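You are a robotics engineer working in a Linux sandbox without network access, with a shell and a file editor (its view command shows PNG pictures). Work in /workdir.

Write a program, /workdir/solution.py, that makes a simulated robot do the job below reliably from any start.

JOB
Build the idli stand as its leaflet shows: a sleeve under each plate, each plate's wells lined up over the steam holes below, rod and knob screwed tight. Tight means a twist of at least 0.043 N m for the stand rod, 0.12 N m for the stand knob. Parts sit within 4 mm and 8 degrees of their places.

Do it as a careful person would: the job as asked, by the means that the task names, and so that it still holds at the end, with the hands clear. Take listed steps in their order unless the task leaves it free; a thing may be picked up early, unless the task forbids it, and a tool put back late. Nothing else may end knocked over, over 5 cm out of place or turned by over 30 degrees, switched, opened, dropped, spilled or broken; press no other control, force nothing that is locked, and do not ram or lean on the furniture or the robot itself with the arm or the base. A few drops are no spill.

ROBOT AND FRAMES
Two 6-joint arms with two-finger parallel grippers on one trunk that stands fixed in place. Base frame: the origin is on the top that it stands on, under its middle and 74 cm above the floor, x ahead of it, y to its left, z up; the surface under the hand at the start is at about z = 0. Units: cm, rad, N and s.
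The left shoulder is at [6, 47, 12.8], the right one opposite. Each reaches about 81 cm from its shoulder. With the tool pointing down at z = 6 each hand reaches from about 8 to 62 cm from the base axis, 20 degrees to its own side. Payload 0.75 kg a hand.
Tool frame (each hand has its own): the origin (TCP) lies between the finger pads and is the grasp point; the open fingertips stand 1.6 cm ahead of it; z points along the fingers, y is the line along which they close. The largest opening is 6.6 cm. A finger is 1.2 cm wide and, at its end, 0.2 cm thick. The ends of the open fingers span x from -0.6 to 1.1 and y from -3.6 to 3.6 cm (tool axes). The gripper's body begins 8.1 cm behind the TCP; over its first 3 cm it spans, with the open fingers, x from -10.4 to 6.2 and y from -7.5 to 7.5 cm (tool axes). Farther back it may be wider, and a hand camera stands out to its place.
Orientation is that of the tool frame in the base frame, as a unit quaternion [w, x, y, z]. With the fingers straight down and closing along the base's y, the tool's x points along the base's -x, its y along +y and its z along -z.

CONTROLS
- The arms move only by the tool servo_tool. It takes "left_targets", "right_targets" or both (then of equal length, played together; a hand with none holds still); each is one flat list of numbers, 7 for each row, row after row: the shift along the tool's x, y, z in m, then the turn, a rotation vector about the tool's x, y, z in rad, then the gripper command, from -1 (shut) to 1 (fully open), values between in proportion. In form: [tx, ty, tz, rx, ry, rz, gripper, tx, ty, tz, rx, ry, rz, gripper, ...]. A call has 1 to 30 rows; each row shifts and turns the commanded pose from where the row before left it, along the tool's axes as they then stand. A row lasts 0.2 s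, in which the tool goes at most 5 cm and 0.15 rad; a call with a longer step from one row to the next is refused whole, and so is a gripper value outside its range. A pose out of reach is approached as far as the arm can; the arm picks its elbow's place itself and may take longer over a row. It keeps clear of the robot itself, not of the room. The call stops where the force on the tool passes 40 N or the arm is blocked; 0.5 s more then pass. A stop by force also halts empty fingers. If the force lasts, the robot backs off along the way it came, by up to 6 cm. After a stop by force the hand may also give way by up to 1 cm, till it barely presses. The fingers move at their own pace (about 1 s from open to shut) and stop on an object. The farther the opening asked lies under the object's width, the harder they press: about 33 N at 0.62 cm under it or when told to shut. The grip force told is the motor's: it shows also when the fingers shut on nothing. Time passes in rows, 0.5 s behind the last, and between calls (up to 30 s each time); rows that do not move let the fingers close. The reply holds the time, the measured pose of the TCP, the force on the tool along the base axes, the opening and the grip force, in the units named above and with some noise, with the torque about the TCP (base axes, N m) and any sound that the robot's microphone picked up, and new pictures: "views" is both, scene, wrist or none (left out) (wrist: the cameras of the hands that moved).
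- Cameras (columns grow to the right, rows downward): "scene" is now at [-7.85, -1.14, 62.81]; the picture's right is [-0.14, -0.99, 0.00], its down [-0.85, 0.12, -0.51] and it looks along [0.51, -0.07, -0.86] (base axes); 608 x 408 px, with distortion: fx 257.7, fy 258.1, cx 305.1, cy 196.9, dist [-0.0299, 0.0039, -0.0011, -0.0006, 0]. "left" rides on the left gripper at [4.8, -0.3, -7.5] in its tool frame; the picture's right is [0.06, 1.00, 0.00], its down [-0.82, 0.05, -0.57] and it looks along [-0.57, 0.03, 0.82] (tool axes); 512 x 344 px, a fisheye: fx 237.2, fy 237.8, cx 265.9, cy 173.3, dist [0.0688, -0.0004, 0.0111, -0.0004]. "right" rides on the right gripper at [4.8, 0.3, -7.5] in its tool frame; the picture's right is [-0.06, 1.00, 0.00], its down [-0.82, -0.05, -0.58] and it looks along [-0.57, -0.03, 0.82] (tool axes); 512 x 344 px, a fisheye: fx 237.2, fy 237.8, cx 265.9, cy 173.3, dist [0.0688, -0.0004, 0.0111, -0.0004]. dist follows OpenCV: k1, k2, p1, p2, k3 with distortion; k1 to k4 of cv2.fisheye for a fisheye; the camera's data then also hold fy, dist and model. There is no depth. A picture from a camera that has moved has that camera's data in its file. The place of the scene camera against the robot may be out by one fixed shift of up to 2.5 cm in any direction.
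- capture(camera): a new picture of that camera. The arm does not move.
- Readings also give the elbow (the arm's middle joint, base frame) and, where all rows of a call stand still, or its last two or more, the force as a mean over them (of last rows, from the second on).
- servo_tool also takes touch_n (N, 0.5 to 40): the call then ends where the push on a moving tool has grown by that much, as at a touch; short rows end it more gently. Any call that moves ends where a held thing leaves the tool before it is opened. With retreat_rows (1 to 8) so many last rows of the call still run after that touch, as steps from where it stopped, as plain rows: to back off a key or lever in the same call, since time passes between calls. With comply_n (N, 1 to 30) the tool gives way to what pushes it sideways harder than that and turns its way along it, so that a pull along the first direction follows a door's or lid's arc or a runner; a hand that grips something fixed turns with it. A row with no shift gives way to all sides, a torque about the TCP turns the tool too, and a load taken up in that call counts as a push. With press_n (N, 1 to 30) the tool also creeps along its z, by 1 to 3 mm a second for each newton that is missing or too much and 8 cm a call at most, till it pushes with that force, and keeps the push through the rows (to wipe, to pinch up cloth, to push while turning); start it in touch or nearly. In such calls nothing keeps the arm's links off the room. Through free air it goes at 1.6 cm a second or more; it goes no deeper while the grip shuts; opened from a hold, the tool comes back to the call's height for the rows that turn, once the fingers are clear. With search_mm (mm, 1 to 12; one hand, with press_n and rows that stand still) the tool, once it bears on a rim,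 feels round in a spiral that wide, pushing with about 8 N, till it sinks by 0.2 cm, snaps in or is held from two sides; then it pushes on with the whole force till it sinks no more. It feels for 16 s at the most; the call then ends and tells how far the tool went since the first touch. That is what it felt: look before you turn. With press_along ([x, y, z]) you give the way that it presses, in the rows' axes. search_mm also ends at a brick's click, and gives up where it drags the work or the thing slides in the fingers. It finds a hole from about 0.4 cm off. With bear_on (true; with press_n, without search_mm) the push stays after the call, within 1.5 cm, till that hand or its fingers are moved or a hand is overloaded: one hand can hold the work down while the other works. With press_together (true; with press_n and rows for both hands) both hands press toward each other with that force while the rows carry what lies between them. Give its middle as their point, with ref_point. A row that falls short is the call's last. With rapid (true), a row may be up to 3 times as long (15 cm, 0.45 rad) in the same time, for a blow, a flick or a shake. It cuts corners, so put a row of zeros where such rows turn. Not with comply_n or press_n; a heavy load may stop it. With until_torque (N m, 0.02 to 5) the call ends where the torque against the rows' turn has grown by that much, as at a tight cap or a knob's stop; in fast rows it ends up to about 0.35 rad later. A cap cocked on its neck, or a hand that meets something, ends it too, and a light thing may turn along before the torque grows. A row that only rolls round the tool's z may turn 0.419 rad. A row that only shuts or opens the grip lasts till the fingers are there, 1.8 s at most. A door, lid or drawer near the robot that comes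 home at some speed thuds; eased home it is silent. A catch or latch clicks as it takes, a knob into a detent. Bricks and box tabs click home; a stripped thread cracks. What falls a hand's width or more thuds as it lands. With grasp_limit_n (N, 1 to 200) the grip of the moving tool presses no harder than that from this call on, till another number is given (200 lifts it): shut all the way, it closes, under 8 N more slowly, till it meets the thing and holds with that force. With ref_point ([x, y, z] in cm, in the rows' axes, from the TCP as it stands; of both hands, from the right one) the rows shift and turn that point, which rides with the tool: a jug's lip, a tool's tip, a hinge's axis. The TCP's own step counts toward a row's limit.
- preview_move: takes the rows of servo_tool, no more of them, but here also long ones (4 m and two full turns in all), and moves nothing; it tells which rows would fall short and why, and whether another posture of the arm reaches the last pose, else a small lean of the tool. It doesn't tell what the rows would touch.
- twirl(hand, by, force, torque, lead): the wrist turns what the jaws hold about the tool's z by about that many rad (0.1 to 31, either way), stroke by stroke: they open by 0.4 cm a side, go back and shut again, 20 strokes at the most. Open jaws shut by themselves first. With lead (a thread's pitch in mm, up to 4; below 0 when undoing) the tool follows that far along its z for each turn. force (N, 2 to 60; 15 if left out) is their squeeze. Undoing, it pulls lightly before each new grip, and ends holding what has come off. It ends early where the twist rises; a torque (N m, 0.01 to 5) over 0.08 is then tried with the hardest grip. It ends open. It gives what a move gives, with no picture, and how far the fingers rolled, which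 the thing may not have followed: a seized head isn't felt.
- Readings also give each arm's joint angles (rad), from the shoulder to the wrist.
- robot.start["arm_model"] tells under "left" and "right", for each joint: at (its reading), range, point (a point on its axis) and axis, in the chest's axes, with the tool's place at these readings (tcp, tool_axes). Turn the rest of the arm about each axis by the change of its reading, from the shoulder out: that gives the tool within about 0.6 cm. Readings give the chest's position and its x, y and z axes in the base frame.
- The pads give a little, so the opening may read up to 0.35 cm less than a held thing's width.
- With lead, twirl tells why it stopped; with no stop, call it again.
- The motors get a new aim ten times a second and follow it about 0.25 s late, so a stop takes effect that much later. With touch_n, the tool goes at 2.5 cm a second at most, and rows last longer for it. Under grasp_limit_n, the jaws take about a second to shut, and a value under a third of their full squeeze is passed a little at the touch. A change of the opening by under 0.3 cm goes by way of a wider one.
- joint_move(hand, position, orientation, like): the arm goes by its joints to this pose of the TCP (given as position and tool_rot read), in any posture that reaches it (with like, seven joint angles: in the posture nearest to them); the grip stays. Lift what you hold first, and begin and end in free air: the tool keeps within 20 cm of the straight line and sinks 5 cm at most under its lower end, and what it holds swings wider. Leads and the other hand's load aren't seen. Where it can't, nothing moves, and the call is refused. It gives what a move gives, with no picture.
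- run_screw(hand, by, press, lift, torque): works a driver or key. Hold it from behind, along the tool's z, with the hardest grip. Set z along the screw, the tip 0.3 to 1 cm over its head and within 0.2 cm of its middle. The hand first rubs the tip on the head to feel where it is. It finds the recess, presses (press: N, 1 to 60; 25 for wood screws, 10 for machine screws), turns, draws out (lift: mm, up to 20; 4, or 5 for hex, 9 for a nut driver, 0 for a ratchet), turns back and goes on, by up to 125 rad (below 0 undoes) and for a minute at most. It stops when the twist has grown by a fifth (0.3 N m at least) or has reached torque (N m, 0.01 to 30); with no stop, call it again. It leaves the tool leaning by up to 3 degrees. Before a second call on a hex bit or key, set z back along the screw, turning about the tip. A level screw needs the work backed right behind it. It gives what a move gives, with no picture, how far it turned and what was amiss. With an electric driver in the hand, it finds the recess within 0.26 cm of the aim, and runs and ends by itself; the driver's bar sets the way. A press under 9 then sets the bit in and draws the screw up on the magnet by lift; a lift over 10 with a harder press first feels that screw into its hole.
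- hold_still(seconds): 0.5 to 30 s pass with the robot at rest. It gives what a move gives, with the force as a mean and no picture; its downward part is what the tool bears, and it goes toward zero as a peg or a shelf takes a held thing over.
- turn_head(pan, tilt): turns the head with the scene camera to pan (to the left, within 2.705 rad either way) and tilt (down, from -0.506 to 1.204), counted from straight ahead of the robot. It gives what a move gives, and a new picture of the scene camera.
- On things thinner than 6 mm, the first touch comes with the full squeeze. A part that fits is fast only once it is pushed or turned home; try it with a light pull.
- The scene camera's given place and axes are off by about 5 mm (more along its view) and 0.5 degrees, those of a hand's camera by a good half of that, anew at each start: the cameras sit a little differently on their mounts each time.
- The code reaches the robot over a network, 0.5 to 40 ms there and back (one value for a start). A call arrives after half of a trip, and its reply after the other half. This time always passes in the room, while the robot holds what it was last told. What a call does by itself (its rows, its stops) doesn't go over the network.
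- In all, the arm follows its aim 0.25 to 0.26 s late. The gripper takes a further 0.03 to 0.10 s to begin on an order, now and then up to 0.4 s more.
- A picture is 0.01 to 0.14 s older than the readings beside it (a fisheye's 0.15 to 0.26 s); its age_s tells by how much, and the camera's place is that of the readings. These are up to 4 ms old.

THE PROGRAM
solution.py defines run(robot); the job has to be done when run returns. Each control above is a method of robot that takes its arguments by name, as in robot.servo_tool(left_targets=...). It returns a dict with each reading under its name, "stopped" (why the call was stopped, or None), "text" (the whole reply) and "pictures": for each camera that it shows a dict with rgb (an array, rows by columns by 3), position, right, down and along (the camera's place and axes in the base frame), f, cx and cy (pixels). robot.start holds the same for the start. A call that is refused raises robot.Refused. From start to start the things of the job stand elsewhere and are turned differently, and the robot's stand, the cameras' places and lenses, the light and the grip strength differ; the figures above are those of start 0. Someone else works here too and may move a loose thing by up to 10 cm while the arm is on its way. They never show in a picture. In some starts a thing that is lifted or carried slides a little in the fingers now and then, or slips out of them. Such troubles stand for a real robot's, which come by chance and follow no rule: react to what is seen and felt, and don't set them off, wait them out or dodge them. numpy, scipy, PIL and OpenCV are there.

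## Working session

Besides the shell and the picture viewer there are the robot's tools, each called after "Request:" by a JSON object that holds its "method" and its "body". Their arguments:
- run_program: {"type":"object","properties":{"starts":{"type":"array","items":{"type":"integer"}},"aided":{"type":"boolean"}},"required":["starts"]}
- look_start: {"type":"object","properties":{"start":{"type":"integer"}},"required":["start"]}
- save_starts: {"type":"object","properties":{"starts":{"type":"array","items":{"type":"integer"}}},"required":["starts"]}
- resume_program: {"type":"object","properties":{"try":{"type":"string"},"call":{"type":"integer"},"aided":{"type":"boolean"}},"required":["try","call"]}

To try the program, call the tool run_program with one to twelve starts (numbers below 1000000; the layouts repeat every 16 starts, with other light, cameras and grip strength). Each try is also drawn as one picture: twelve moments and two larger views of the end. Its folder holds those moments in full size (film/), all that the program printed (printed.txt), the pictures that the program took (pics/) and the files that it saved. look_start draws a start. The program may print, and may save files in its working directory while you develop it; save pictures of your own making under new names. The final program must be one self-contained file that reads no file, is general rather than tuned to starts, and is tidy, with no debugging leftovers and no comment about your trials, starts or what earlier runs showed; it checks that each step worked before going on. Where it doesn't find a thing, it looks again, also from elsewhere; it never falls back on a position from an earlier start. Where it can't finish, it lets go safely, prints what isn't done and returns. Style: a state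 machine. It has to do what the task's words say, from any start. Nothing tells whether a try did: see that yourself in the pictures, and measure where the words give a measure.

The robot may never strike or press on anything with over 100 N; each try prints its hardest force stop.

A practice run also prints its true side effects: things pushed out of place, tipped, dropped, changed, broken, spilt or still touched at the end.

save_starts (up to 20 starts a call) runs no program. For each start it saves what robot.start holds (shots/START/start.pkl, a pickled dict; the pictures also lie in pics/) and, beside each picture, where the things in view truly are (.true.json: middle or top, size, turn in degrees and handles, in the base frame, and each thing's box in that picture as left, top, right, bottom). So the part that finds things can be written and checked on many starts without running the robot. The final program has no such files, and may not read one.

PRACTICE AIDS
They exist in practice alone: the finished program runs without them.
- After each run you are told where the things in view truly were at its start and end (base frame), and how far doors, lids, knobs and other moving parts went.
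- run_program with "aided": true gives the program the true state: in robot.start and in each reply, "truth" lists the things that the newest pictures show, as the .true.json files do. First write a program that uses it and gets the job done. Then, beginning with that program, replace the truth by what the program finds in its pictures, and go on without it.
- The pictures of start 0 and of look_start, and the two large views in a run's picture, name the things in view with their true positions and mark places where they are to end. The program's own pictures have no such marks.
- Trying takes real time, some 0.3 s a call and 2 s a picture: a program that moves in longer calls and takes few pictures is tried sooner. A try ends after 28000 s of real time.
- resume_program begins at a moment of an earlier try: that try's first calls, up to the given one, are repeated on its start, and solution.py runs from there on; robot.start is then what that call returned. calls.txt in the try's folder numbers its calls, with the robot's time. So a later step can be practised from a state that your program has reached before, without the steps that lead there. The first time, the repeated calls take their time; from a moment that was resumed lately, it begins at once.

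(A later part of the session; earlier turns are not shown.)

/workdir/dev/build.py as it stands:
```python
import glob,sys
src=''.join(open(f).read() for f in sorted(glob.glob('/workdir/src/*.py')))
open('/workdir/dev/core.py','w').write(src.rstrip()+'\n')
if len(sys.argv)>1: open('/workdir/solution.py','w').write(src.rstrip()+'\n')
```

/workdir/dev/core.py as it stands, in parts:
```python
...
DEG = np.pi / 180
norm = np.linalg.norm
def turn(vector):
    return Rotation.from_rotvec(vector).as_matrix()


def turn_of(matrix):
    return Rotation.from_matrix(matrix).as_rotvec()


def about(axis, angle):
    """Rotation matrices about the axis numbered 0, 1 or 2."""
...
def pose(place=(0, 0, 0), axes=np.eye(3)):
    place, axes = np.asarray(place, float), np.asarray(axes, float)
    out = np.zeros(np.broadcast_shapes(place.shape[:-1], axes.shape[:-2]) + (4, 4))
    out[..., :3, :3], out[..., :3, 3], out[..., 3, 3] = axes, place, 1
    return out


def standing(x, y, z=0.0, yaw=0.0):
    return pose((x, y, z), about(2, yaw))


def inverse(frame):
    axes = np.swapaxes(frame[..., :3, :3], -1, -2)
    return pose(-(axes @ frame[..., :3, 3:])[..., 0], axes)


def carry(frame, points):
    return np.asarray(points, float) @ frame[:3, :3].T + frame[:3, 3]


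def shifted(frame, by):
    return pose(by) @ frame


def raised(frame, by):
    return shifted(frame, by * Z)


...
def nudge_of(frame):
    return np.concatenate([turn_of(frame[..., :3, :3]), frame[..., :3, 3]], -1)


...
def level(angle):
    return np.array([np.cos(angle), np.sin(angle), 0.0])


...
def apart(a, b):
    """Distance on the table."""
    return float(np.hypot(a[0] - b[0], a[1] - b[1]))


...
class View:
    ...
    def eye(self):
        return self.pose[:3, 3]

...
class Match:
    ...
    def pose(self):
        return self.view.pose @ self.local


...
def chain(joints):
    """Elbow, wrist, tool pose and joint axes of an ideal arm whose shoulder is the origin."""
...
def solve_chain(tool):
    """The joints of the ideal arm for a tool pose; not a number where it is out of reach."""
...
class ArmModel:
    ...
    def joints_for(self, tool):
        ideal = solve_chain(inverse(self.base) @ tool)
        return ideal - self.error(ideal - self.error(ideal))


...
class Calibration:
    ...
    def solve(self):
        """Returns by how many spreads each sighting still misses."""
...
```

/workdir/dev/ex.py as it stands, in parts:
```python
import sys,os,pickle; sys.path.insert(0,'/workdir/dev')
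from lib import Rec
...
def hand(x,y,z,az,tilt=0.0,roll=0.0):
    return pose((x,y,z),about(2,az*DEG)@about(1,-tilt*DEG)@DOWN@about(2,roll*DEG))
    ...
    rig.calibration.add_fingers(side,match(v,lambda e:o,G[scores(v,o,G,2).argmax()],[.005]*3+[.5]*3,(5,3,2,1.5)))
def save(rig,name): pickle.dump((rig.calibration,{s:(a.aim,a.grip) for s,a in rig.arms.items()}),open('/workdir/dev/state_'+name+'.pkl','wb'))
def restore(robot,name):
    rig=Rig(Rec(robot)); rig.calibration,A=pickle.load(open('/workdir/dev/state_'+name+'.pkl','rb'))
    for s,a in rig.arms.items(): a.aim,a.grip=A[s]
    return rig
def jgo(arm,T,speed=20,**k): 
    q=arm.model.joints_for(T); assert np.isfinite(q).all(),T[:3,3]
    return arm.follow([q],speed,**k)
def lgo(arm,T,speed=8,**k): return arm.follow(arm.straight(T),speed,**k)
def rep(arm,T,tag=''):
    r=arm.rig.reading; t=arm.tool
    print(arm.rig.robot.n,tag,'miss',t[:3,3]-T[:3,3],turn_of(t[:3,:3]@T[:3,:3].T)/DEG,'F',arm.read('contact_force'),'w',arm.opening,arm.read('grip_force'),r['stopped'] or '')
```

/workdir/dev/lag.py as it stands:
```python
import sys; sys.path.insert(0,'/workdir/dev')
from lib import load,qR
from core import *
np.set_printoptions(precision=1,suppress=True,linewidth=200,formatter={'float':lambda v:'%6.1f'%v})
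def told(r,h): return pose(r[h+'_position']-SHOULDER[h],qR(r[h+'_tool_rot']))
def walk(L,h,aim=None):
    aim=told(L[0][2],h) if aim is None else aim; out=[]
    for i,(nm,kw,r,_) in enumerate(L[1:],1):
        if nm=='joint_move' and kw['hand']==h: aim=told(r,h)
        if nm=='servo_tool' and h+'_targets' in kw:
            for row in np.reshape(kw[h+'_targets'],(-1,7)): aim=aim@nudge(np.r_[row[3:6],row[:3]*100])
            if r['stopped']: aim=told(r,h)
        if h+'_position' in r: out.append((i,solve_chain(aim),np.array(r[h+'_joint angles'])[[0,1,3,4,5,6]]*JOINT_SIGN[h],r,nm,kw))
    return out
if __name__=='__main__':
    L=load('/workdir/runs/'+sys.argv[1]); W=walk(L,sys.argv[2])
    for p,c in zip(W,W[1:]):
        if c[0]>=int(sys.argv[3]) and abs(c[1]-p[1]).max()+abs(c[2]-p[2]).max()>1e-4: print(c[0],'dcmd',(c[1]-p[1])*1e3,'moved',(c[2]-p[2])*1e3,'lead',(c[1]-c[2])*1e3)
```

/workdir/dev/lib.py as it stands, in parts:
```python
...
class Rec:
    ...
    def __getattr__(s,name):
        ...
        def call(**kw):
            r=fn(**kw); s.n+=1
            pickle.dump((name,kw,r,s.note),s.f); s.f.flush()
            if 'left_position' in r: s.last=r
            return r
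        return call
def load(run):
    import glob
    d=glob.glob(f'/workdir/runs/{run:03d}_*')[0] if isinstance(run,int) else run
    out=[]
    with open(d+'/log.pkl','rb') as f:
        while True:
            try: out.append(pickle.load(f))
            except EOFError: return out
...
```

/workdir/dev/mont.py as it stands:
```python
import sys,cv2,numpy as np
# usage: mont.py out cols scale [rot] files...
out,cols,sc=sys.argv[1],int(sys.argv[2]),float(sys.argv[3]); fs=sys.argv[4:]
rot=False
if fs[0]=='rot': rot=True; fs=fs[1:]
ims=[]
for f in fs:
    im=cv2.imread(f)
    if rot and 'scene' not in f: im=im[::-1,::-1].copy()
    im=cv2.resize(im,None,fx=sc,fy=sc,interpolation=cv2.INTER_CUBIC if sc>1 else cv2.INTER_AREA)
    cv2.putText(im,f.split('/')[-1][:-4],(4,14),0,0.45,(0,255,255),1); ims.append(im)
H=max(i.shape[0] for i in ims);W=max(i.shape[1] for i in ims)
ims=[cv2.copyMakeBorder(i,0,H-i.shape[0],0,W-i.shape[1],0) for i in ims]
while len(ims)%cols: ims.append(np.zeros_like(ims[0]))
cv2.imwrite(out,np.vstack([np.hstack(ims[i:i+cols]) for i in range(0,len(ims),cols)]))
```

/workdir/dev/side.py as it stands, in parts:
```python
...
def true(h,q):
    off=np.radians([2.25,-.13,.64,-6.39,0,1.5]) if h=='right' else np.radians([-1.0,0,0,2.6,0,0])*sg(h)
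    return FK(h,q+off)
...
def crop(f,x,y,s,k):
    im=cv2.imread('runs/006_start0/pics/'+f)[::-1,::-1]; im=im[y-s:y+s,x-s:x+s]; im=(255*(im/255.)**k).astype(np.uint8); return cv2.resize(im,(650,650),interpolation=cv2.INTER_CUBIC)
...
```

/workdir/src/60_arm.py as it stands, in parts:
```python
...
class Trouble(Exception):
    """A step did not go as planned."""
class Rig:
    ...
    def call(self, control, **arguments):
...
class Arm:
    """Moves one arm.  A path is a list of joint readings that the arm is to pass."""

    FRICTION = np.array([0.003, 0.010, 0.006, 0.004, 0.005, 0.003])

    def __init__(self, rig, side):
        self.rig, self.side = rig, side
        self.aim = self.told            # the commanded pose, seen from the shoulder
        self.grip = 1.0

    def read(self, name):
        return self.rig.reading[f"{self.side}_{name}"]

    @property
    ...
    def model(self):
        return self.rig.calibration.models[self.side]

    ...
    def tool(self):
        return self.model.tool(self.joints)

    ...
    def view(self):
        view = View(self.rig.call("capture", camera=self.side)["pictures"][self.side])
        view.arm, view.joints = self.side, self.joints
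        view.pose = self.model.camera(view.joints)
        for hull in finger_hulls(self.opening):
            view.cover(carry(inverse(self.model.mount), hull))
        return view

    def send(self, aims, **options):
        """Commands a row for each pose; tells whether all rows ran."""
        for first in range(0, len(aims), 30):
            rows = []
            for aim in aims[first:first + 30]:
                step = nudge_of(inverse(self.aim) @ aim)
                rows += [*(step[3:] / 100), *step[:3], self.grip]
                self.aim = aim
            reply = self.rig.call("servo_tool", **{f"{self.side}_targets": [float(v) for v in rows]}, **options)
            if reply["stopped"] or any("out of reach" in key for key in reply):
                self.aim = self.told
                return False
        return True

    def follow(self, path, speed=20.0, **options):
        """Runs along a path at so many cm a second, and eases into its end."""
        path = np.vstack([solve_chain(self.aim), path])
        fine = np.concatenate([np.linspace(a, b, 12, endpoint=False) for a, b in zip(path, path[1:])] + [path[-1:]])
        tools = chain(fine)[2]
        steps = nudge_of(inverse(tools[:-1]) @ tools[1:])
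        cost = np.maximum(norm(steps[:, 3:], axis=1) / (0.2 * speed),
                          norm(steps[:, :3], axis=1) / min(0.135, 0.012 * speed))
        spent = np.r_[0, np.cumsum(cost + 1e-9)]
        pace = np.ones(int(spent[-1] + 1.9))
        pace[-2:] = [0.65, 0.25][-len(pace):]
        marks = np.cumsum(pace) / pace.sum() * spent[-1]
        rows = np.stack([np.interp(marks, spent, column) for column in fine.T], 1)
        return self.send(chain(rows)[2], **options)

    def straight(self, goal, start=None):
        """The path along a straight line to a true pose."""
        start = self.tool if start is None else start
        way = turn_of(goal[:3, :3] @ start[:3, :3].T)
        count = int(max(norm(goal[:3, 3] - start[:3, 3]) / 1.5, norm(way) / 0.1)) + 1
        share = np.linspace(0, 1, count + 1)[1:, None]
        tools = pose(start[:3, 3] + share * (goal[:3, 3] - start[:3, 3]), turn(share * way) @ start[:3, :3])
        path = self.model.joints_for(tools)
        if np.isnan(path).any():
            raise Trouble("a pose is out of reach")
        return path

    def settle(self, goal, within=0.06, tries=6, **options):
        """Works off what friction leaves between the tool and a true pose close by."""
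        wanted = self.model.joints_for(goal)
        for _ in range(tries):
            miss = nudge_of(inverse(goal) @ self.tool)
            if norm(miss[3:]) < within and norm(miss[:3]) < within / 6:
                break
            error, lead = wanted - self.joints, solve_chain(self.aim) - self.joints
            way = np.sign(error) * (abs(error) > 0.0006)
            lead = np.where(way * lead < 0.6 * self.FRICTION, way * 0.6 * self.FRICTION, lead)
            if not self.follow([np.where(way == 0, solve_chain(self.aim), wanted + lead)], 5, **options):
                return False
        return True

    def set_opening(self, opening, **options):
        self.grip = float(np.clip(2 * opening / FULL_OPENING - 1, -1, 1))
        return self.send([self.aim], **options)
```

```bash
cd /workdir; python3 - <<'E'
import re
p='src/60_arm.py'; s=open(p).read()
a=s.index('    def settle('); b=s.index('    def set_opening')
s=s[:a]+'''    def step_to(self, goal, speed=5.0, **options):
        """Moves straight to a true pose, keeping the lead that the command has over the arm."""
        lead = solve_chain(self.aim) - self.joints
        return self.follow(self.straight(goal) + lead, speed, **options)

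    def settle(self, goal, point=np.zeros(3), within=0.07, tries=8):
        """Works off the sideways error of a point in the tool's frame that friction leaves."""
        for _ in range(tries):
            miss = carry(goal, point) - carry(self.tool, point)
            if norm(miss * [1, 1, 0.3]) < within:
                break
            self.step_to(shifted(self.tool, 0.8 * miss))

'''+s[b:]
s=s.replace('''    FRICTION = np.array([0.003, 0.010, 0.006, 0.004, 0.005, 0.003])

''','')
open(p,'w').write(s)
E
python3 dev/build.py
cat >> dev/ex.py <<'E'
def gauge(rig,T):
    pl=[np.array(t['centre'][:2]) for t in T if t['name']=='idli plate']; M=np.array(rig.calibration.marks)[:,:2]
    A=np.array([min(pl,key=lambda p:apart(p,m)) for m in M])
    x=least_squares(lambda x:(A@about(2,x[2])[:2,:2].T+x[:2]-M).ravel(),np.zeros(3)).x
    return standing(x[0],x[1],0,x[2])
import json
def t0(s): 
    T=json.load(open(f'/workdir/shots/{s}/pics/000_scene.true.json')); return T if isinstance(T,list) else T['things']
def show(rig,*names):
    for t in rig.robot.lastt:
        if any(n in t['name'] for n in names): print('   T',t['name'],t['centre'],t['yaw'],t['tilt'],t['foot_top_z'])
def held(T,grip,tip=(0.44,0,0.5)):
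    "tool pose with orientation of T that has the pad point at T's origin"
    return T@pose(-np.array(tip))
E
python3 - <<'E'
p='/workdir/dev/lib.py'; s=open(p).read()
s=s.replace("            if 'left_position' in r: s.last=r\n","            if 'left_position' in r: s.last=r\n            if r.get('truth'): s.lastt=r['truth']\n")
open(p,'w').write(s)
E
cat > solution.py <<'E'
import sys; sys.path.insert(0,'/workdir/dev')
from ex import *
def run(robot):
    rig=restore(robot,'cal0'); L,R=rig.arms['left'],rig.arms['right']; G=gauge(rig,t0(0))
    rod=carry(G,[46.0,14.4,0]); foot=carry(G,[29.8,6.6,0]); print(rod,foot)
    T=held(hand(rod[0],rod[1],16,-45,18),0,(0.3,0,0.3))
    pre=T@pose([0,0,-1])
    P=shifted(T,-8*level(-45*DEG)); jgo(L,raised(P,6)); lgo(L,P); L.view()
    P=shifted(T,-8*level(-45*DEG)+4*level(45*DEG)); lgo(L,P); L.view()
    lgo(L,shifted(T,-8*level(-45*DEG)))
    lgo(L,T); L.settle(T); rep(L,T,'at rod'); L.view()
    L.set_opening(0); rep(L,T,'shut'); L.view(); show(rig,'rod')
    L.step_to(raised(T,4.5)); rep(L,raised(T,4.5),'up'); L.view(); show(rig,'rod')
    T=held(hand(foot[0],foot[1],18.2,-60,18),0,(0.3,0,0.3))
    lgo(L,raised(T,3)); lgo(L,T); L.settle(T); rep(L,T,'over foot'); L.view(); show(rig,'rod')
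    jgo(R,hand(26,-8,16,75,35)); lgo(R,hand(27.5,-3,7,75,35)); R.view(); show(rig,'rod','foot')
    save(rig,'rod1'); print('saved',rig.robot.n)
E
```

```text
(no output)
```

Request:
{"method": "resume_program", "body": {"try": "007_start0", "call": 43, "aided": true}}

```text
start 0: the program ran to its end; ended at 85 s after 23 calls; force stops 0; side effects: idli rod is still touched; picture: runs/009_start0/film.png
truly, at the start (base frame, cm): idli stand foot middle [29.8, 6.6, 0.9], turned -90.0 degrees; spacer sleeve middle [30.9, -3.2, 1.4], turned -56.0 degrees; idli plate middle [29.2, 21.0, 1.2], turned -90.0 degrees; spacer sleeve middle [17.9, 7.9, 1.4], turned -7.0 degrees; idli plate middle [28.7, -20.2, 1.2], turned -68.0 degrees; spacer sleeve middle [41.0, 28.7, 1.4], turned -178.0 degrees; idli plate middle [25.3, 39.4, 1.2], turned -17.0 degrees; spacer sleeve middle [13.3, -8.1, 1.4], turned -135.0 degrees; idli plate middle [26.3, -43.8, 1.2], turned 135.0 degrees; spacer sleeve middle [47.9, -7.0, 1.4], turned 36.0 degrees; idli plate middle [50.0, 39.5, 1.2], turned -3.0 degrees; spacer sleeve middle [13.7, 6.1, 1.4], turned -176.0 degrees; idli plate middle [48.3, -31.2, 1.2], turned 93.0 degrees; stand rod middle [46.0, 14.4, 11.6], turned -91.0 degrees; stand knob middle [13.5, -19.7, 1.6], turned 64.0 degrees; sleeve holder middle [46.1, 7.3, 2.0], turned -91.0 degrees
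truly, at the end (base frame, cm): idli stand foot middle [29.8, 6.6, 0.9], turned -90.0 degrees; spacer sleeve middle [30.9, -3.2, 1.4], turned -56.0 degrees; idli plate middle [29.2, 21.0, 1.2], turned -90.0 degrees; spacer sleeve middle [17.9, 7.9, 1.4], turned -7.0 degrees; idli plate middle [28.7, -20.2, 1.2], turned -68.0 degrees; spacer sleeve middle [41.0, 28.7, 1.4], turned -178.0 degrees; idli plate middle [25.3, 39.4, 1.2], turned -17.0 degrees; spacer sleeve middle [13.3, -8.1, 1.4], turned -135.0 degrees; idli plate middle [26.3, -43.8, 1.2], turned 135.0 degrees; spacer sleeve middle [47.9, -7.0, 1.4], turned 36.0 degrees; idli plate middle [50.0, 39.5, 1.2], turned -3.0 degrees; spacer sleeve middle [13.7, 6.1, 1.4], turned -176.0 degrees; idli plate middle [48.3, -31.2, 1.2], turned 93.0 degrees; stand rod middle [29.7, 6.5, 13.6], turned -106.0 degrees; stand knob middle [13.5, -19.7, 1.6], turned 64.0 degrees; sleeve holder middle [46.0, 7.3, 2.0], turned -91.0 degrees
[45.65 14.38  0.  ] [29.48  6.51  0.  ]
9 at rod miss [-0.02 -0.    0.  ] [0.2  0.68 0.07] F [-3.0, 3.2, -0.7] w 6.59 0.1 
11 shut miss [ 0.   -0.07  0.12] [0.19 0.68 0.16] F [-1.8, 3.0, 0.1] w 0.69 33.0 
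   T stand rod [46.0, 14.4, 11.6] -91.0 1 [1.0, 22.1]
13 up miss [ 0.14 -0.07 -0.72] [ 0.7   0.72 -0.1 ] F [-1.5, 1.6, -2.0] w 0.69 33.0 
   T stand rod [46.1, 14.4, 15.2] -91.0 1 [4.7, 25.8]
19 over foot miss [-0.05 -0.04 -0.01] [1.   0.53 0.07] F [-2.0, 3.4, -1.1] w 0.69 33.1 
   T stand rod [29.7, 6.6, 13.6] -106.0 1 [3.0, 24.1]
   T idli stand foot [29.8, 6.6, 0.9] -90.0 0 [0.0, 1.8]
   T stand rod [29.7, 6.5, 13.6] -106.0 1 [3.1, 24.2]
saved 23
```

```bash
cd /workdir; ls runs/009_start0/pics/*.png; python3 dev/mont.py pics/m.png 3 1 rot $(ls runs/009_start0/pics/*.png | grep -v 000_)
```

```text
runs/009_start0/pics/058_left.png
runs/009_start0/pics/060_left.png
runs/009_start0/pics/066_left.png
runs/009_start0/pics/068_left.png
runs/009_start0/pics/071_left.png
runs/009_start0/pics/078_left.png
runs/009_start0/pics/082_right.png
```

View /workdir/pics/m.png

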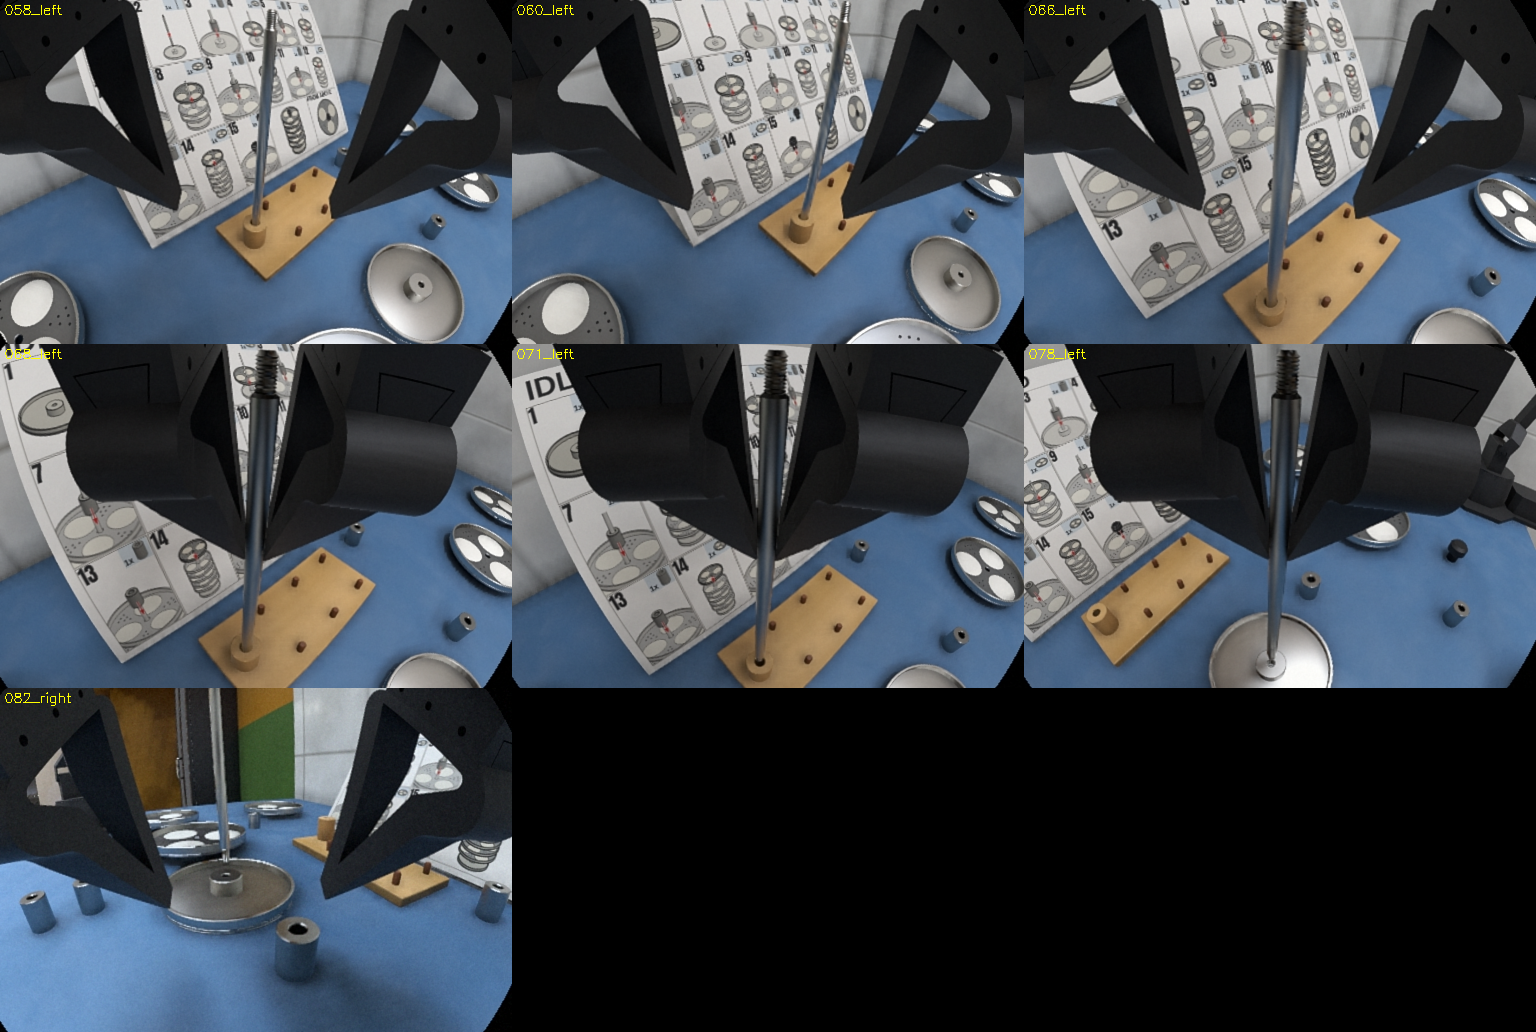

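```bash
cd /workdir; cat > solution.py <<'E'
import sys; sys.path.insert(0,'/workdir/dev')
from ex import *
def run(robot):
    rig=restore(robot,'rod1'); L,R=rig.arms['left'],rig.arms['right']; G=gauge(rig,t0(0))
    foot=carry(G,[29.8,6.6,0])
    for z in (17.5,17.0,16.6,16.2,15.8):
        T=held(hand(foot[0],foot[1],z,-60,18),0,(0.3,0,0.3))
        L.step_to(T); rep(L,T,z); R.view(); show(rig,'rod')
    save(rig,'rod2'); print('saved',rig.robot.n)
E
```

```text
(no output)
```

Request:
{"method": "resume_program", "body": {"try": "009_start0", "call": 66, "aided": true}}

```text
start 0: the program ran to its end; ended at 90 s after 10 calls; force stops 0; side effects: idli rod is still touched; picture: runs/010_start0/film.png
truly, at the start (base frame, cm): idli stand foot middle [29.8, 6.6, 0.9], turned -90.0 degrees; spacer sleeve middle [30.9, -3.2, 1.4], turned -56.0 degrees; idli plate middle [29.2, 21.0, 1.2], turned -90.0 degrees; spacer sleeve middle [17.9, 7.9, 1.4], turned -7.0 degrees; idli plate middle [28.7, -20.2, 1.2], turned -68.0 degrees; spacer sleeve middle [41.0, 28.7, 1.4], turned -178.0 degrees; idli plate middle [25.3, 39.4, 1.2], turned -17.0 degrees; spacer sleeve middle [13.3, -8.1, 1.4], turned -135.0 degrees; idli plate middle [26.3, -43.8, 1.2], turned 135.0 degrees; spacer sleeve middle [47.9, -7.0, 1.4], turned 36.0 degrees; idli plate middle [50.0, 39.5, 1.2], turned -3.0 degrees; spacer sleeve middle [13.7, 6.1, 1.4], turned -176.0 degrees; idli plate middle [48.3, -31.2, 1.2], turned 93.0 degrees; stand rod middle [46.0, 14.4, 11.6], turned -91.0 degrees; stand knob middle [13.5, -19.7, 1.6], turned 64.0 degrees; sleeve holder middle [46.1, 7.3, 2.0], turned -91.0 degrees
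truly, at the end (base frame, cm): idli stand foot middle [29.8, 6.6, 0.9], turned -90.0 degrees; spacer sleeve middle [30.9, -3.2, 1.4], turned -56.0 degrees; idli plate middle [29.2, 21.0, 1.2], turned -90.0 degrees; spacer sleeve middle [17.9, 7.9, 1.4], turned -7.0 degrees; idli plate middle [28.7, -20.2, 1.2], turned -68.0 degrees; spacer sleeve middle [41.0, 28.7, 1.4], turned -178.0 degrees; idli plate middle [25.3, 39.4, 1.2], turned -17.0 degrees; spacer sleeve middle [13.3, -8.1, 1.4], turned -135.0 degrees; idli plate middle [26.3, -43.8, 1.2], turned 135.0 degrees; spacer sleeve middle [47.9, -7.0, 1.4], turned 36.0 degrees; idli plate middle [50.0, 39.5, 1.2], turned -3.0 degrees; spacer sleeve middle [13.7, 6.1, 1.4], turned -176.0 degrees; idli plate middle [48.3, -31.2, 1.2], turned 93.0 degrees; stand rod middle [30.0, 6.4, 12.4], turned -105.0 degrees; stand knob middle [13.5, -19.7, 1.6], turned 64.0 degrees; sleeve holder middle [46.0, 7.3, 2.0], turned -91.0 degrees
1 17.5 miss [ 0.07 -0.28  0.06] [ 0.13 -0.07  0.13] F [0.2, -2.3, -0.3] w 0.69 32.7 
   T stand rod [29.9, 6.3, 12.9] -106.0 2 [2.4, 23.5]
3 17.0 miss [-0.03 -0.2  -0.04] [-0.22 -0.01  0.13] F [1.8, -2.8, 3.9] w 0.69 32.7 
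   T stand rod [29.7, 6.4, 12.4] -106.0 2 [1.8, 22.9]
5 16.6 miss [-0.11 -0.07  0.36] [-0.75 -0.25  0.08] F [1.2, -2.5, 6.1] w 0.69 33.0 
   T stand rod [29.7, 6.5, 12.4] -106.0 3 [1.8, 22.9]
7 16.2 miss [ 0.02 -0.04  0.73] [-1.   -0.29 -0.35] F [0.6, -0.9, 9.2] w 0.69 33.2 
   T stand rod [29.8, 6.5, 12.4] -106.0 2 [1.8, 22.9]
9 15.8 miss [ 0.24 -0.16  1.1 ] [-1.48 -0.78  0.27] F [0.7, -0.4, 17.7] w 0.69 33.6 
   T stand rod [30.0, 6.4, 12.4] -105.0 2 [1.8, 22.9]
saved 10
```

```bash
cd /workdir; tail -3 runs/009_start0/calls.txt; ls runs | tail -2
```

```text
64 82.4 s servo_tool
65 84.5 s servo_tool
66 84.5 s capture
009_start0
010_start0
```

```bash
cd /workdir; cat > dev/crop.py <<'E'
import sys,cv2,numpy as np
# crop.py x0 y0 x1 y1 scale cols files (hand pictures are rotated first)
x0,y0,x1,y1,sc,cols=map(int,sys.argv[1:7]); ims=[]
for f in sys.argv[7:]:
    im=cv2.imread(f)
    if 'scene' not in f: im=im[::-1,::-1]
    im=cv2.resize(im[y0:y1,x0:x1],None,fx=sc,fy=sc,interpolation=cv2.INTER_CUBIC); cv2.putText(im,f.split('/')[-1][:-4],(4,14),0,0.45,(0,255,255),1); ims.append(im)
while len(ims)%cols: ims.append(ims[0]*0)
cv2.imwrite('/workdir/pics/m.png',np.vstack([np.hstack(ims[i:i+cols]) for i in range(0,len(ims),cols)]))
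E
python3 dev/crop.py 195 140 260 215 5 3 runs/009_start0/pics/082_right.png runs/010_start0/pics/*_right.png
```

```text
(no output)
```

View /workdir/pics/m.png

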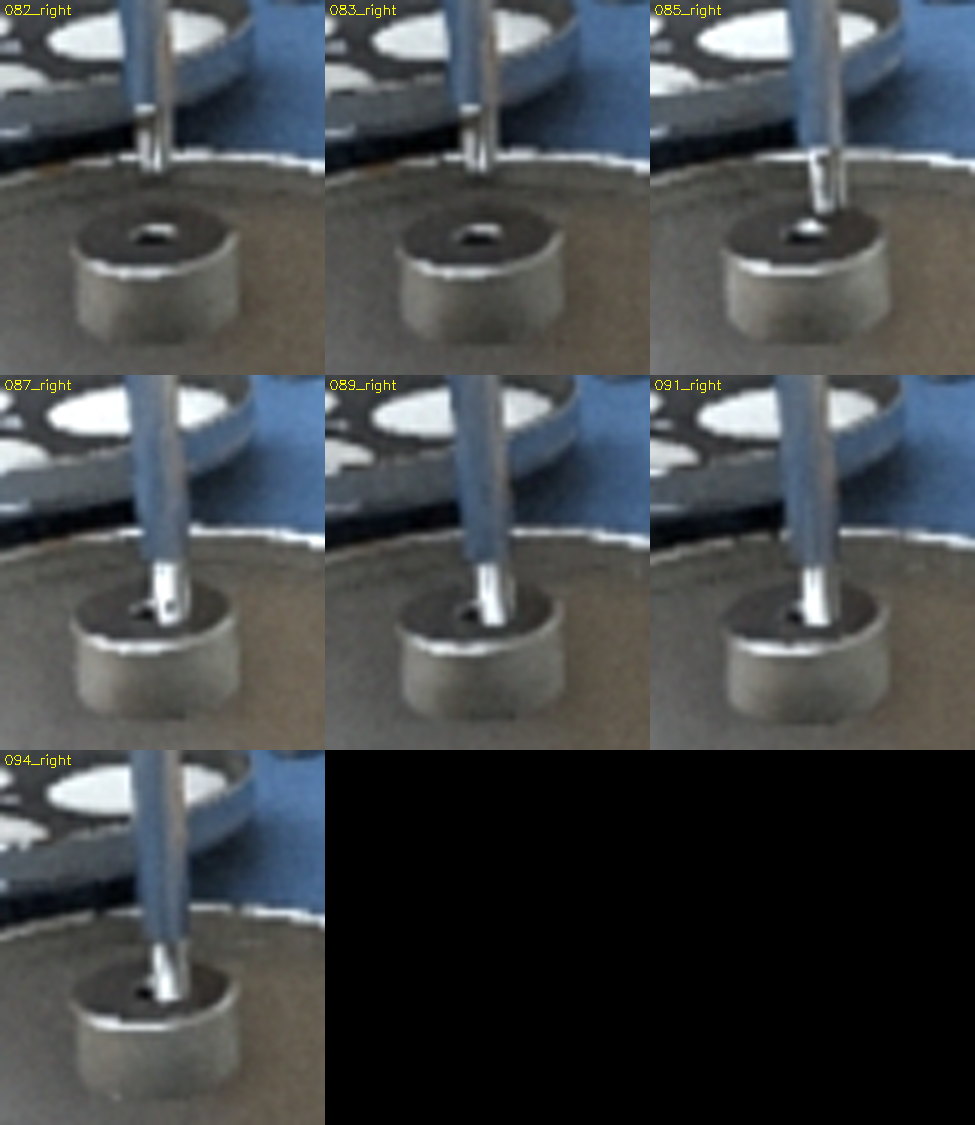

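```bash
cd /workdir; cat > solution.py <<'E'
import sys; sys.path.insert(0,'/workdir/dev')
from ex import *
def run(robot):
    rig=restore(robot,'rod1'); L,R=rig.arms['left'],rig.arms['right']; G=gauge(rig,t0(0))
    foot=carry(G,[29.8,6.6,0]); tip=carry(inverse(L.tool),foot+[0,0,3.07]); T0=L.tool
    def at(): return carry(L.tool,tip)-foot
    def to(p,**k): L.step_to(shifted(L.tool,p-at()),**k)
    for dx,dy in [(0,0),(.1,0),(0,.1),(-.1,0),(0,-.1),(.1,.1),(-.1,.1),(-.1,-.1),(.1,-.1),(.2,0),(0,.2),(-.2,0),(0,-.2)]:
        to(np.array([dx,dy,2.5]))
        for k in range(5):
            p=at()
            if k and np.hypot(p[0]-dx,p[1]-dy)<.05: break
            to(np.array([dx,dy,2.1]))
        a=at(); to(np.array([dx,dy,1.5])); b=at(); to(np.array([dx,dy,b[2]-.4])); c=at()
        print(rig.robot.n,(dx,dy),k,a,b,c,L.read('contact_force'))
        if c[2]<1.65 and (dx,dy)==(0,0): R.view(); show(rig,'rod')
        to(np.array([c[0],c[1],2.8]))
E
```

```text
(no output)
```

Request:
{"method": "resume_program", "body": {"try": "009_start0", "call": 66, "aided": true}}

```text
start 0: the program ran to its end; ended at 193 s after 112 calls; force stops 0; side effects: idli rod is still touched; picture: runs/011_start0/film.png
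truly, at the start (base frame, cm): idli stand foot middle [29.8, 6.6, 0.9], turned -90.0 degrees; spacer sleeve middle [30.9, -3.2, 1.4], turned -56.0 degrees; idli plate middle [29.2, 21.0, 1.2], turned -90.0 degrees; spacer sleeve middle [17.9, 7.9, 1.4], turned -7.0 degrees; idli plate middle [28.7, -20.2, 1.2], turned -68.0 degrees; spacer sleeve middle [41.0, 28.7, 1.4], turned -178.0 degrees; idli plate middle [25.3, 39.4, 1.2], turned -17.0 degrees; spacer sleeve middle [13.3, -8.1, 1.4], turned -135.0 degrees; idli plate middle [26.3, -43.8, 1.2], turned 135.0 degrees; spacer sleeve middle [47.9, -7.0, 1.4], turned 36.0 degrees; idli plate middle [50.0, 39.5, 1.2], turned -3.0 degrees; spacer sleeve middle [13.7, 6.1, 1.4], turned -176.0 degrees; idli plate middle [48.3, -31.2, 1.2], turned 93.0 degrees; stand rod middle [46.0, 14.4, 11.6], turned -91.0 degrees; stand knob middle [13.5, -19.7, 1.6], turned 64.0 degrees; sleeve holder middle [46.1, 7.3, 2.0], turned -91.0 degrees
truly, at the end (base frame, cm): idli stand foot middle [29.8, 6.7, 0.9], turned -90.0 degrees; spacer sleeve middle [30.9, -3.2, 1.4], turned -56.0 degrees; idli plate middle [29.2, 21.0, 1.2], turned -90.0 degrees; spacer sleeve middle [17.9, 7.9, 1.4], turned -7.0 degrees; idli plate middle [28.7, -20.2, 1.2], turned -68.0 degrees; spacer sleeve middle [41.0, 28.7, 1.4], turned -178.0 degrees; idli plate middle [25.3, 39.4, 1.2], turned -17.0 degrees; spacer sleeve middle [13.3, -8.1, 1.4], turned -135.0 degrees; idli plate middle [26.3, -43.8, 1.2], turned 135.0 degrees; spacer sleeve middle [47.9, -7.0, 1.4], turned 36.0 degrees; idli plate middle [50.0, 39.5, 1.2], turned -3.0 degrees; spacer sleeve middle [13.7, 6.1, 1.4], turned -176.0 degrees; idli plate middle [48.3, -31.2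, 1.2], turned 93.0 degrees; stand rod middle [29.8, 6.4, 12.5], turned -106.0 degrees; stand knob middle [13.5, -19.7, 1.6], turned 64.0 degrees; sleeve holder middle [46.0, 7.3, 2.0], turned -91.0 degrees
8 (0, 0) 4 [ 0.02 -0.09  2.69] [ 0.17 -0.3   1.89] [ 0.19 -0.39  1.76] [0.4, -2.2, 9.4]
17 (0.1, 0) 4 [0.09 0.07 1.86] [ 0.17 -0.06  1.81] [ 0.27 -0.24  1.74] [0.7, -1.4, 7.3]
23 (0, 0.1) 2 [0.04 0.11 1.8 ] [ 0.06 -0.    1.74] [ 0.14 -0.15  1.74] [0.9, -1.3, 7.9]
32 (-0.1, 0) 4 [ 0.1  -0.12  2.44] [ 0.11 -0.21  1.72] [ 0.21 -0.36  1.71] [0.6, -1.8, 10.1]
41 (0, -0.1) 4 [-0.03 -0.31  2.64] [ 0.09 -0.53  2.02] [-0.08 -0.02  1.14] [1.0, -3.2, 0.3]
50 (0.1, 0.1) 4 [0.14 0.19 2.35] [ 0.22 -0.25  2.26] [0.02 0.06 1.52] [0.9, -1.9, -0.3]
59 (-0.1, 0.1) 4 [-0.13 -0.03  2.46] [ 0.02 -0.18  1.99] [-0.13  0.17  1.23] [1.6, -1.9, 1.0]
68 (-0.1, -0.1) 4 [-0.12 -0.07  2.41] [ 0.14 -0.51  1.94] [-0.19  0.06  0.92] [1.4, -2.0, 0.1]
77 (0.1, -0.1) 4 [ 0.36 -0.42  2.57] [0.03 0.04 1.05] [ 0.12 -0.11  0.96] [1.5, -0.3, -0.6]
86 (0.2, 0) 4 [0.2  0.11 2.05] [ 0.26 -0.08  2.1 ] [ 0.36 -0.27  1.91] [2.1, -0.4, -0.2]
95 (0, 0.2) 4 [-0.07  0.26  1.87] [-0.07  0.26  1.88] [0.08 0.04 1.92] [1.3, -2.2, -0.5]
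102 (-0.2, 0) 3 [-0.2   0.04  1.76] [-0.25  0.14  1.58] [-0.08 -0.11  1.55] [1.6, -2.0, 0.0]
111 (0, -0.2) 4 [ 0.07 -0.15  2.28] [ 0.27 -0.48  2.16] [ 0.03 -0.1   1.27] [-0.2, -1.7, 0.4]
```

```bash
cd /workdir; python3 - <<'E'
import sys,pickle; sys.path.insert(0,'/workdir/dev')
from lag import *
L=load('/workdir/runs/011_start0'); h='left'; A=pickle.load(open('/workdir/dev/state_rod1.pkl','rb'))[1][h][0]
W=walk(L,h,A); q0=W[0][1]; m0=solve_chain(told(W[0][3],h)); print(m0*100)
np.set_printoptions(formatter={'float':lambda v:'%4.0f'%v})
for c in W[:60]: 
    m=solve_chain(told(c[3],h)); print(c[0],(c[1]-q0)*1e3,'meas',(m-m0)*1e3,'lead',(c[1]-m)*1e3,c[3]['left_contact_force'][2])
E
```

```text
[-106.7   18.1  151.8    3.2  110.1   -1.0]
1 [   0    0    0    0    0    0] meas [   0    0    0    0    0    0] lead [  -7    3   -4    3   -6   -7] 1.2
2 [   0  -10   42   -0  -32    0] meas [  -1   -1   41    2  -37   -3] lead [  -5   -6   -2    1   -1   -4] 5.2
3 [   1  -16   39   -0  -23    1] meas [  -1   -2   42    2  -37   -3] lead [  -5  -11   -7    1    8   -3] 2.4
4 [   2  -21   35   -1  -14    2] meas [  -1   -3   42    3  -29   -6] lead [  -4  -15  -11   -0    9    0] -0.9
5 [   2  -17   18   -1   -1    2] meas [  -1   -2   31    2   -8   -3] lead [  -4  -12  -17    0    1   -2] -3.8
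6 [   2   -1   -8   -1    9    2] meas [  -1   -2   10    1   -1   -4] lead [  -4    4  -22    1    4   -1] -2.5
7 [   3    3   27   -1  -30    3] meas [  -1    0   36    2  -38   -2] lead [  -3    5  -12    0    2   -3] 0.3
8 [   3   -6   53   -1  -47    3] meas [  -1   -4   48    2  -53   -4] lead [  -3    0    2   -0    0    0] 9.4
9 [   3  -12   25   -1  -14    3] meas [  -1   -4   45    2  -31   -2] lead [  -3   -5  -23    0   11   -2] 0.0
10 [   5   -7   -7   -2   14    5] meas [  -0   -6   22    2   -6   -1] lead [  -2    2  -33   -0   14   -1] -1.9
11 [   7    2   -6   -2    4    7] meas [  -1   -5   18    3   -6   -2] lead [   1    9  -28   -2    4    2] -0.6
12 [   8    7    2   -3   -9    9] meas [   1    4   16    1  -14    0] lead [   0    6  -18   -1   -0    2] -0.2
13 [   8    1   17   -3  -18    9] meas [   1    3   21    3  -21   -1] lead [   1   -0   -8   -2   -3    3] 0.4
14 [   8   -7   30   -2  -23    8] meas [   1    3   30    3  -23   -1] lead [   0   -7   -4   -3   -6    2] 0.1
15 [   7   -6   21   -2  -15    8] meas [   1    3   31    3  -23   -1] lead [  -0   -7  -13   -3    2    2] -1.5
16 [   6   -2   27   -2  -25    7] meas [   0    3   33    4  -30   -2] lead [  -1   -3   -9   -3   -1    2] 0.2
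17 [   5   -3   42   -2  -39    6] meas [   1   -1   43    2  -46    0] lead [  -3    1   -4   -1    1   -1] 7.3
18 [   5   -8   13   -2   -5    6] meas [   1   -2   35    3  -18   -2] lead [  -2   -4  -26   -2    7    1] -2.3
19 [   4   -4  -13   -1   17    4] meas [   1   -2   11    3    2   -1] lead [  -4    0  -28   -1   10   -2] -2.4
20 [   2   -3    2   -1    0    2] meas [   2   -2   11    0   -7    2] lead [  -7    2  -12    2    1   -7] 0.1
21 [   1  -10   33   -0  -23    1] meas [   0   -2   40    3  -30   -4] lead [  -6   -6  -10   -1    1   -2] 0.1
22 [  -0   -9   41    0  -32   -0] meas [   1   -4   46    2  -39   -3] lead [  -7   -2   -8    1    1   -4] 5.6
23 [   0  -10   57    0  -46   -0] meas [  -0   -9   54    3  -52   -3] lead [  -7    1   -1    0    0   -4] 7.9
24 [  -0  -16   28   -0  -12    0] meas [  -0   -9   47    2  -24   -5] lead [  -6   -5  -22    1    6   -2] -1.8
25 [  -2   -5   -9    1   14   -2] meas [   1   -4    6    1    6   -2] lead [ -10    2  -19    3    2   -7] -1.5
26 [  -5   -4   17    2  -13   -5] meas [  -5   -3   24    3  -18   -8] lead [  -7    2  -10    1   -1   -5] 1.1
27 [  -3   -9   33    1  -24   -3] meas [  -6   -3   40    4  -27  -11] lead [  -4   -4  -10   -1   -3    1] 0.4
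28 [  -0   -6   20   -0  -14   -0] meas [  -6   -3   40    5  -24   -9] lead [  -1   -1  -24   -2    5    1] -2.3
29 [   2   -1    2   -1   -2    3] meas [  -5   -2   20    3  -10   -6] lead [   1    4  -21   -0    3    2] -2.6
30 [   5   -2   15   -2  -13    6] meas [  -1   -2   20    3  -13   -3] lead [  -1    3   -8   -2   -5    1] -0.8
31 [   2   -4   49   -1  -46    3] meas [  -2   -1   43    5  -43   -4] lead [  -2    0    2   -2   -8   -0] 3.5
32 [   0  -11   72    0  -62    0] meas [  -1  -14   66    3  -69   -4] lead [  -5    6    3   -0    2   -3] 10.1
33 [   0  -16   44   -0  -27    0] meas [  -1  -12   57    2  -35   -3] lead [  -6   -2  -17    1    2   -4] -2.8
34 [  -1   -3   -3    0    5   -1] meas [  -1   -0    9    1   -1   -3] lead [  -7    0  -15    2    1   -5] -1.8
35 [  -2   -2   15    0  -13   -2] meas [  -1    1   14    2  -16   -4] lead [  -7    0   -2    1   -3   -5] 0.3
36 [  -3  -11   43    1  -31   -3] meas [  -1    1   40    3  -36   -3] lead [  -8  -10   -1    1   -1   -7] 5.2
37 [  -4  -13   31    1  -18   -4] meas [  -1   -0   42    2  -31   -4] lead [  -9  -11  -14    2    7   -7] 1.0
38 [  -5   -9   11    2   -2   -5] meas [  -3   -0   32    2  -13   -5] lead [  -9   -6  -25    2    5   -7] -2.1
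39 [  -3    6  -16    1   11   -3] meas [  -5    4    4    2   -1   -7] lead [  -5    5  -24    2    6   -3] -2.2
40 [  -0    6   21    0  -28    0] meas [  -4    7   21    2  -28   -6] lead [  -2    2   -4    1   -5   -1] 0.6
41 [   3   -5   51   -1  -45    4] meas [  -3    6   51    3  -47   -6] lead [  -1   -9   -4   -1   -4    2] 0.3
42 [   3  -14    7   -1    7    4] meas [  -2    6   21    4   -2   -2] lead [  -1  -18  -18   -3    3   -2] -2.9
43 [   6   -5  -25   -2   30    7] meas [  -2    6   -7    4   20   -4] lead [   2   -8  -22   -3    5    4] -2.2
44 [  10   -1   -6   -3    7   11] meas [   2    6   -5    2    7    1] lead [   1   -5   -5   -2   -6    2] -0.2
45 [  10   -9   29   -3  -20   11] meas [   3    6   30    4  -22   -1] lead [   1  -13   -4   -4   -3    5] 1.0
46 [   8  -11   19   -3   -8    9] meas [   2    6   29    3  -18   -1] lead [  -1  -15  -13   -3    4    3] -2.5
47 [   7   -9    3   -2    6    8] meas [   2    5   23    4   -6    1] lead [  -2  -11  -23   -3    6   -1] -2.1
48 [   5   -1  -12   -2   13    6] meas [   3    6    9    3    3    1] lead [  -5   -4  -25   -1    4   -2] -1.9
49 [   3    5    7   -1  -13    4] meas [   1    6   14    2  -15   -2] lead [  -4    2  -10   -0   -4   -1] 1.5
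50 [   5   -5   35   -2  -30    6] meas [  -0    6   37    3  -31   -3] lead [  -1   -8   -6   -2   -5    2] -0.3
51 [   5  -11    1   -2   10    6] meas [   1    6   24    1   -3   -2] lead [  -2  -14  -27    0    8    1] -2.7
52 [   3   -4  -31   -1   35    4] meas [   1    5  -11    1   23   -0] lead [  -4   -7  -23    1    6   -3] -2.4
53 [   1   -4   -1   -0    5    1] meas [  -0    4    4    3    0   -4] lead [  -5   -6   -8   -0   -1   -2] 0.8
54 [  -1  -14   30    0  -16   -1] meas [  -2    5   31    3  -19   -5] lead [  -5  -17   -4    0   -3   -3] -0.1
55 [  -1  -14   18    0   -4   -0] meas [  -4    4   31    3  -14   -8] lead [  -3  -16  -17   -0    4    0] -2.1
56 [   2   -8   -3   -1   11    2] meas [  -4    3   19    4   -2   -7] lead [  -1   -9  -26   -2    8    1] -1.6
57 [   3   -4   -8   -1   12    4] meas [  -4    3    9    2    2   -5] lead [  -0   -4  -21   -0    4    2] -2.3
58 [   5   -2   22   -2  -20    6] meas [  -2    4   25    2  -22   -3] lead [   0   -3   -7   -0   -4    2] -0.1
59 [   6  -10   46   -2  -37    7] meas [  -1    4   50    2  -39   -4] lead [   0  -11   -7   -1   -3    4] 1.0
60 [   6  -18    4   -2   13    7] meas [  -1    3   27    1    1   -2] lead [  -0  -18  -26   -0    7    2] -2.2
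```

```bash
cd /workdir; python3 - <<'E'
p='src/60_arm.py'; s=open(p).read()
a=s.index('    def send('); b=s.index('    def set_opening')
s=s[:a]+'''    def send(self, aims, **options):
        """Commands the tool through poses, one to a row; tells whether all rows ran."""
        rows = []
        for aim in aims:
            step = nudge_of(inverse(self.aim) @ aim)
            parts = int(max(norm(step[:3]) / 0.145, norm(step[3:]) / 4.8)) + 1
            for part in range(parts):
                rows.append([*(turn(-step[:3] * part / parts) @ step[3:] / parts / 100), *(step[:3] / parts), self.grip])
            self.aim = aim
        for first in range(0, len(rows), 30):
            targets = {f"{self.side}_targets": np.ravel(rows[first:first + 30]).tolist()}
            reply = self.rig.call("servo_tool", **targets, **options)
            if reply["stopped"] or any("out of reach" in key for key in reply):
                self.forget_aim()
                return False
        return True

    def forget_aim(self):
        """After a stop the robot commands the pose that it measures."""
        self.aim, self.bias = self.told, np.zeros(6)

    def follow(self, path, speed=20.0, free=True, **options):
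        """Runs along a path at so many cm a second and eases into its end.  Friction makes each
        joint trail its command, so the command leads by as much; moves in free air teach how much."""
        path = np.vstack([self.joints, path])
        fine = np.vstack([np.linspace(a, b, 12, endpoint=False) for a, b in zip(path, path[1:])] + [path[-1]])
        tools = chain(fine)[2]
        steps = nudge_of(inverse(tools[:-1]) @ tools[1:])
        cost = np.maximum(norm(steps[:, 3:], axis=1) / (0.2 * speed),
                          norm(steps[:, :3], axis=1) / min(0.13, 0.012 * speed))
        spent = np.r_[0, np.cumsum(cost + 1e-9)]
        pace = np.ones(int(spent[-1] + 1.9))
        pace[-2:] = [0.65, 0.25][-len(pace):]
        marks = np.r_[0, np.cumsum(pace) / pace.sum() * spent[-1]]
        rows = np.stack([np.interp(marks, spent, column) for column in fine.T], 1)
        ways = np.sign(np.diff(rows, axis=0))
        moving = np.ptp(rows, axis=0) > 0.0005
        commands = np.where(moving, rows[1:] + self.bias + ways * self.play, solve_chain(self.aim))
        done = self.send(chain(commands)[2], **options)
        if done and free:
            short = np.clip(path[-1] - self.joints, -0.01, 0.01) * moving
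            self.bias = self.bias + 0.5 * short
            self.play = np.clip(self.play + 0.2 * ways[-1] * short, 0.3 * self.PLAY, 2.5 * self.PLAY)
        return done

    def straight(self, goal, start=None):
        """The path along a straight line to a true pose."""
        start = self.tool if start is None else start
        way = turn_of(goal[:3, :3] @ start[:3, :3].T)
        count = int(max(norm(goal[:3, 3] - start[:3, 3]) / 1.5, norm(way) / 0.1)) + 1
        share = np.linspace(0, 1, count + 1)[1:, None]
        tools = pose(start[:3, 3] + share * (goal[:3, 3] - start[:3, 3]), turn(share * way) @ start[:3, :3])
        path = self.model.joints_for(tools)
        if np.isnan(path).any():
            raise Trouble("a pose is out of reach")
        return path

    def slide(self, goal, speed=8.0, **options):
        return self.follow(self.straight(goal), speed, **options)

    def turns_to(self, point, target):
        """The turns of waist, shoulder and wrist that take a point of the tool to a target,
        and how far each of them moves it."""
        used, joints = np.eye(6)[[0, 1, 4]], self.joints
        here = carry(self.tool, point)
        slope = np.array([carry(self.model.tool(joints + 0.005 * row), point) - here for row in used]) / 0.005
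        turns = np.linalg.solve(slope.T, target - here)
        return used * turns[:, None], abs(turns) * norm(slope, axis=1)

    def sight(self, point, target, within=0.04, tries=10):
        """Trims waist and wrist until a turn of the shoulder alone takes the point to the target."""
        for _ in range(tries):
            turns, lengths = self.turns_to(point, target)
            needed = (lengths > within) * [1, 0, 1]
            if not needed.any():
                return True
            self.follow([self.joints + 0.8 * needed @ turns], 5)
        return False

    def dip(self, point, height, **options):
        """Takes a point of the tool to a height by the shoulder alone, which keeps it on its course."""
        joints, shoulder = self.joints, np.eye(6)[1]
        here = carry(self.tool, point)[2]
        slope = (carry(self.model.tool(joints + 0.005 * shoulder), point)[2] - here) / 0.005
        return self.follow([joints + shoulder * (height - here) / slope], 2, **options)

'''+s[b:]
s=s.replace('''    def __init__(self, rig, side):
        self.rig, self.side = rig, side
        self.aim = self.told            # the commanded pose, seen from the shoulder
''','''    PLAY = np.array([0.003, 0.010, 0.009, 0.003, 0.005, 0.003])

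    def __init__(self, rig, side):
        self.rig, self.side = rig, side
        self.aim = self.told            # the commanded pose, seen from the shoulder
        self.bias = np.zeros(6)         # lead of the command over a joint that friction does not hold
        self.play = self.PLAY           # further lead that it takes to overcome the friction
''')
open(p,'w').write(s)
p='dev/ex.py'; s=open(p).read()
s=s.replace("{s:(a.aim,a.grip) for","{s:(a.aim,a.grip,a.bias,a.play) for").replace("    for s,a in rig.arms.items(): a.aim,a.grip=A[s]\n","    for s,a in rig.arms.items():\n        a.aim,a.grip=A[s][:2]\n        if len(A[s])>2: a.bias,a.play=A[s][2:]\n")
open(p,'w').write(s)
E
python3 dev/build.py; cat > solution.py <<'E'
import sys; sys.path.insert(0,'/workdir/dev')
from ex import *
def run(robot):
    rig=restore(robot,'rod1'); L,R=rig.arms['left'],rig.arms['right']; G=gauge(rig,t0(0))
    foot=carry(G,[29.8,6.6,0]); tip=carry(inverse(L.tool),foot+[0,0,3.07]); T0=L.tool
    def at(): return carry(L.tool,tip)-foot
    for z in (6,4,2.7): T=raised(T0,z-3.07); L.slide(T,5); print(at(),L.bias*1e3,L.play*1e3)
    for dx,dy in [(0,0),(.1,0),(0,.1),(-.1,0),(0,-.1),(.2,0),(0,.2),(-.2,0),(0,-.2),(.14,.14),(-.14,.14),(-.14,-.14),(.14,-.14)]:
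        n=rig.robot.n; L.sight(tip,foot+[dx,dy,1.8]); n=rig.robot.n-n
        a=at(); L.dip(tip,1.8); b=at(); L.dip(tip,1.2,free=False); c=at()
        print(n,(dx,dy),a,b,c,L.read('contact_force'))
        L.dip(tip,2.5)
    print(L.bias*1e3,L.play*1e3)
E
```

```text
(no output)
```

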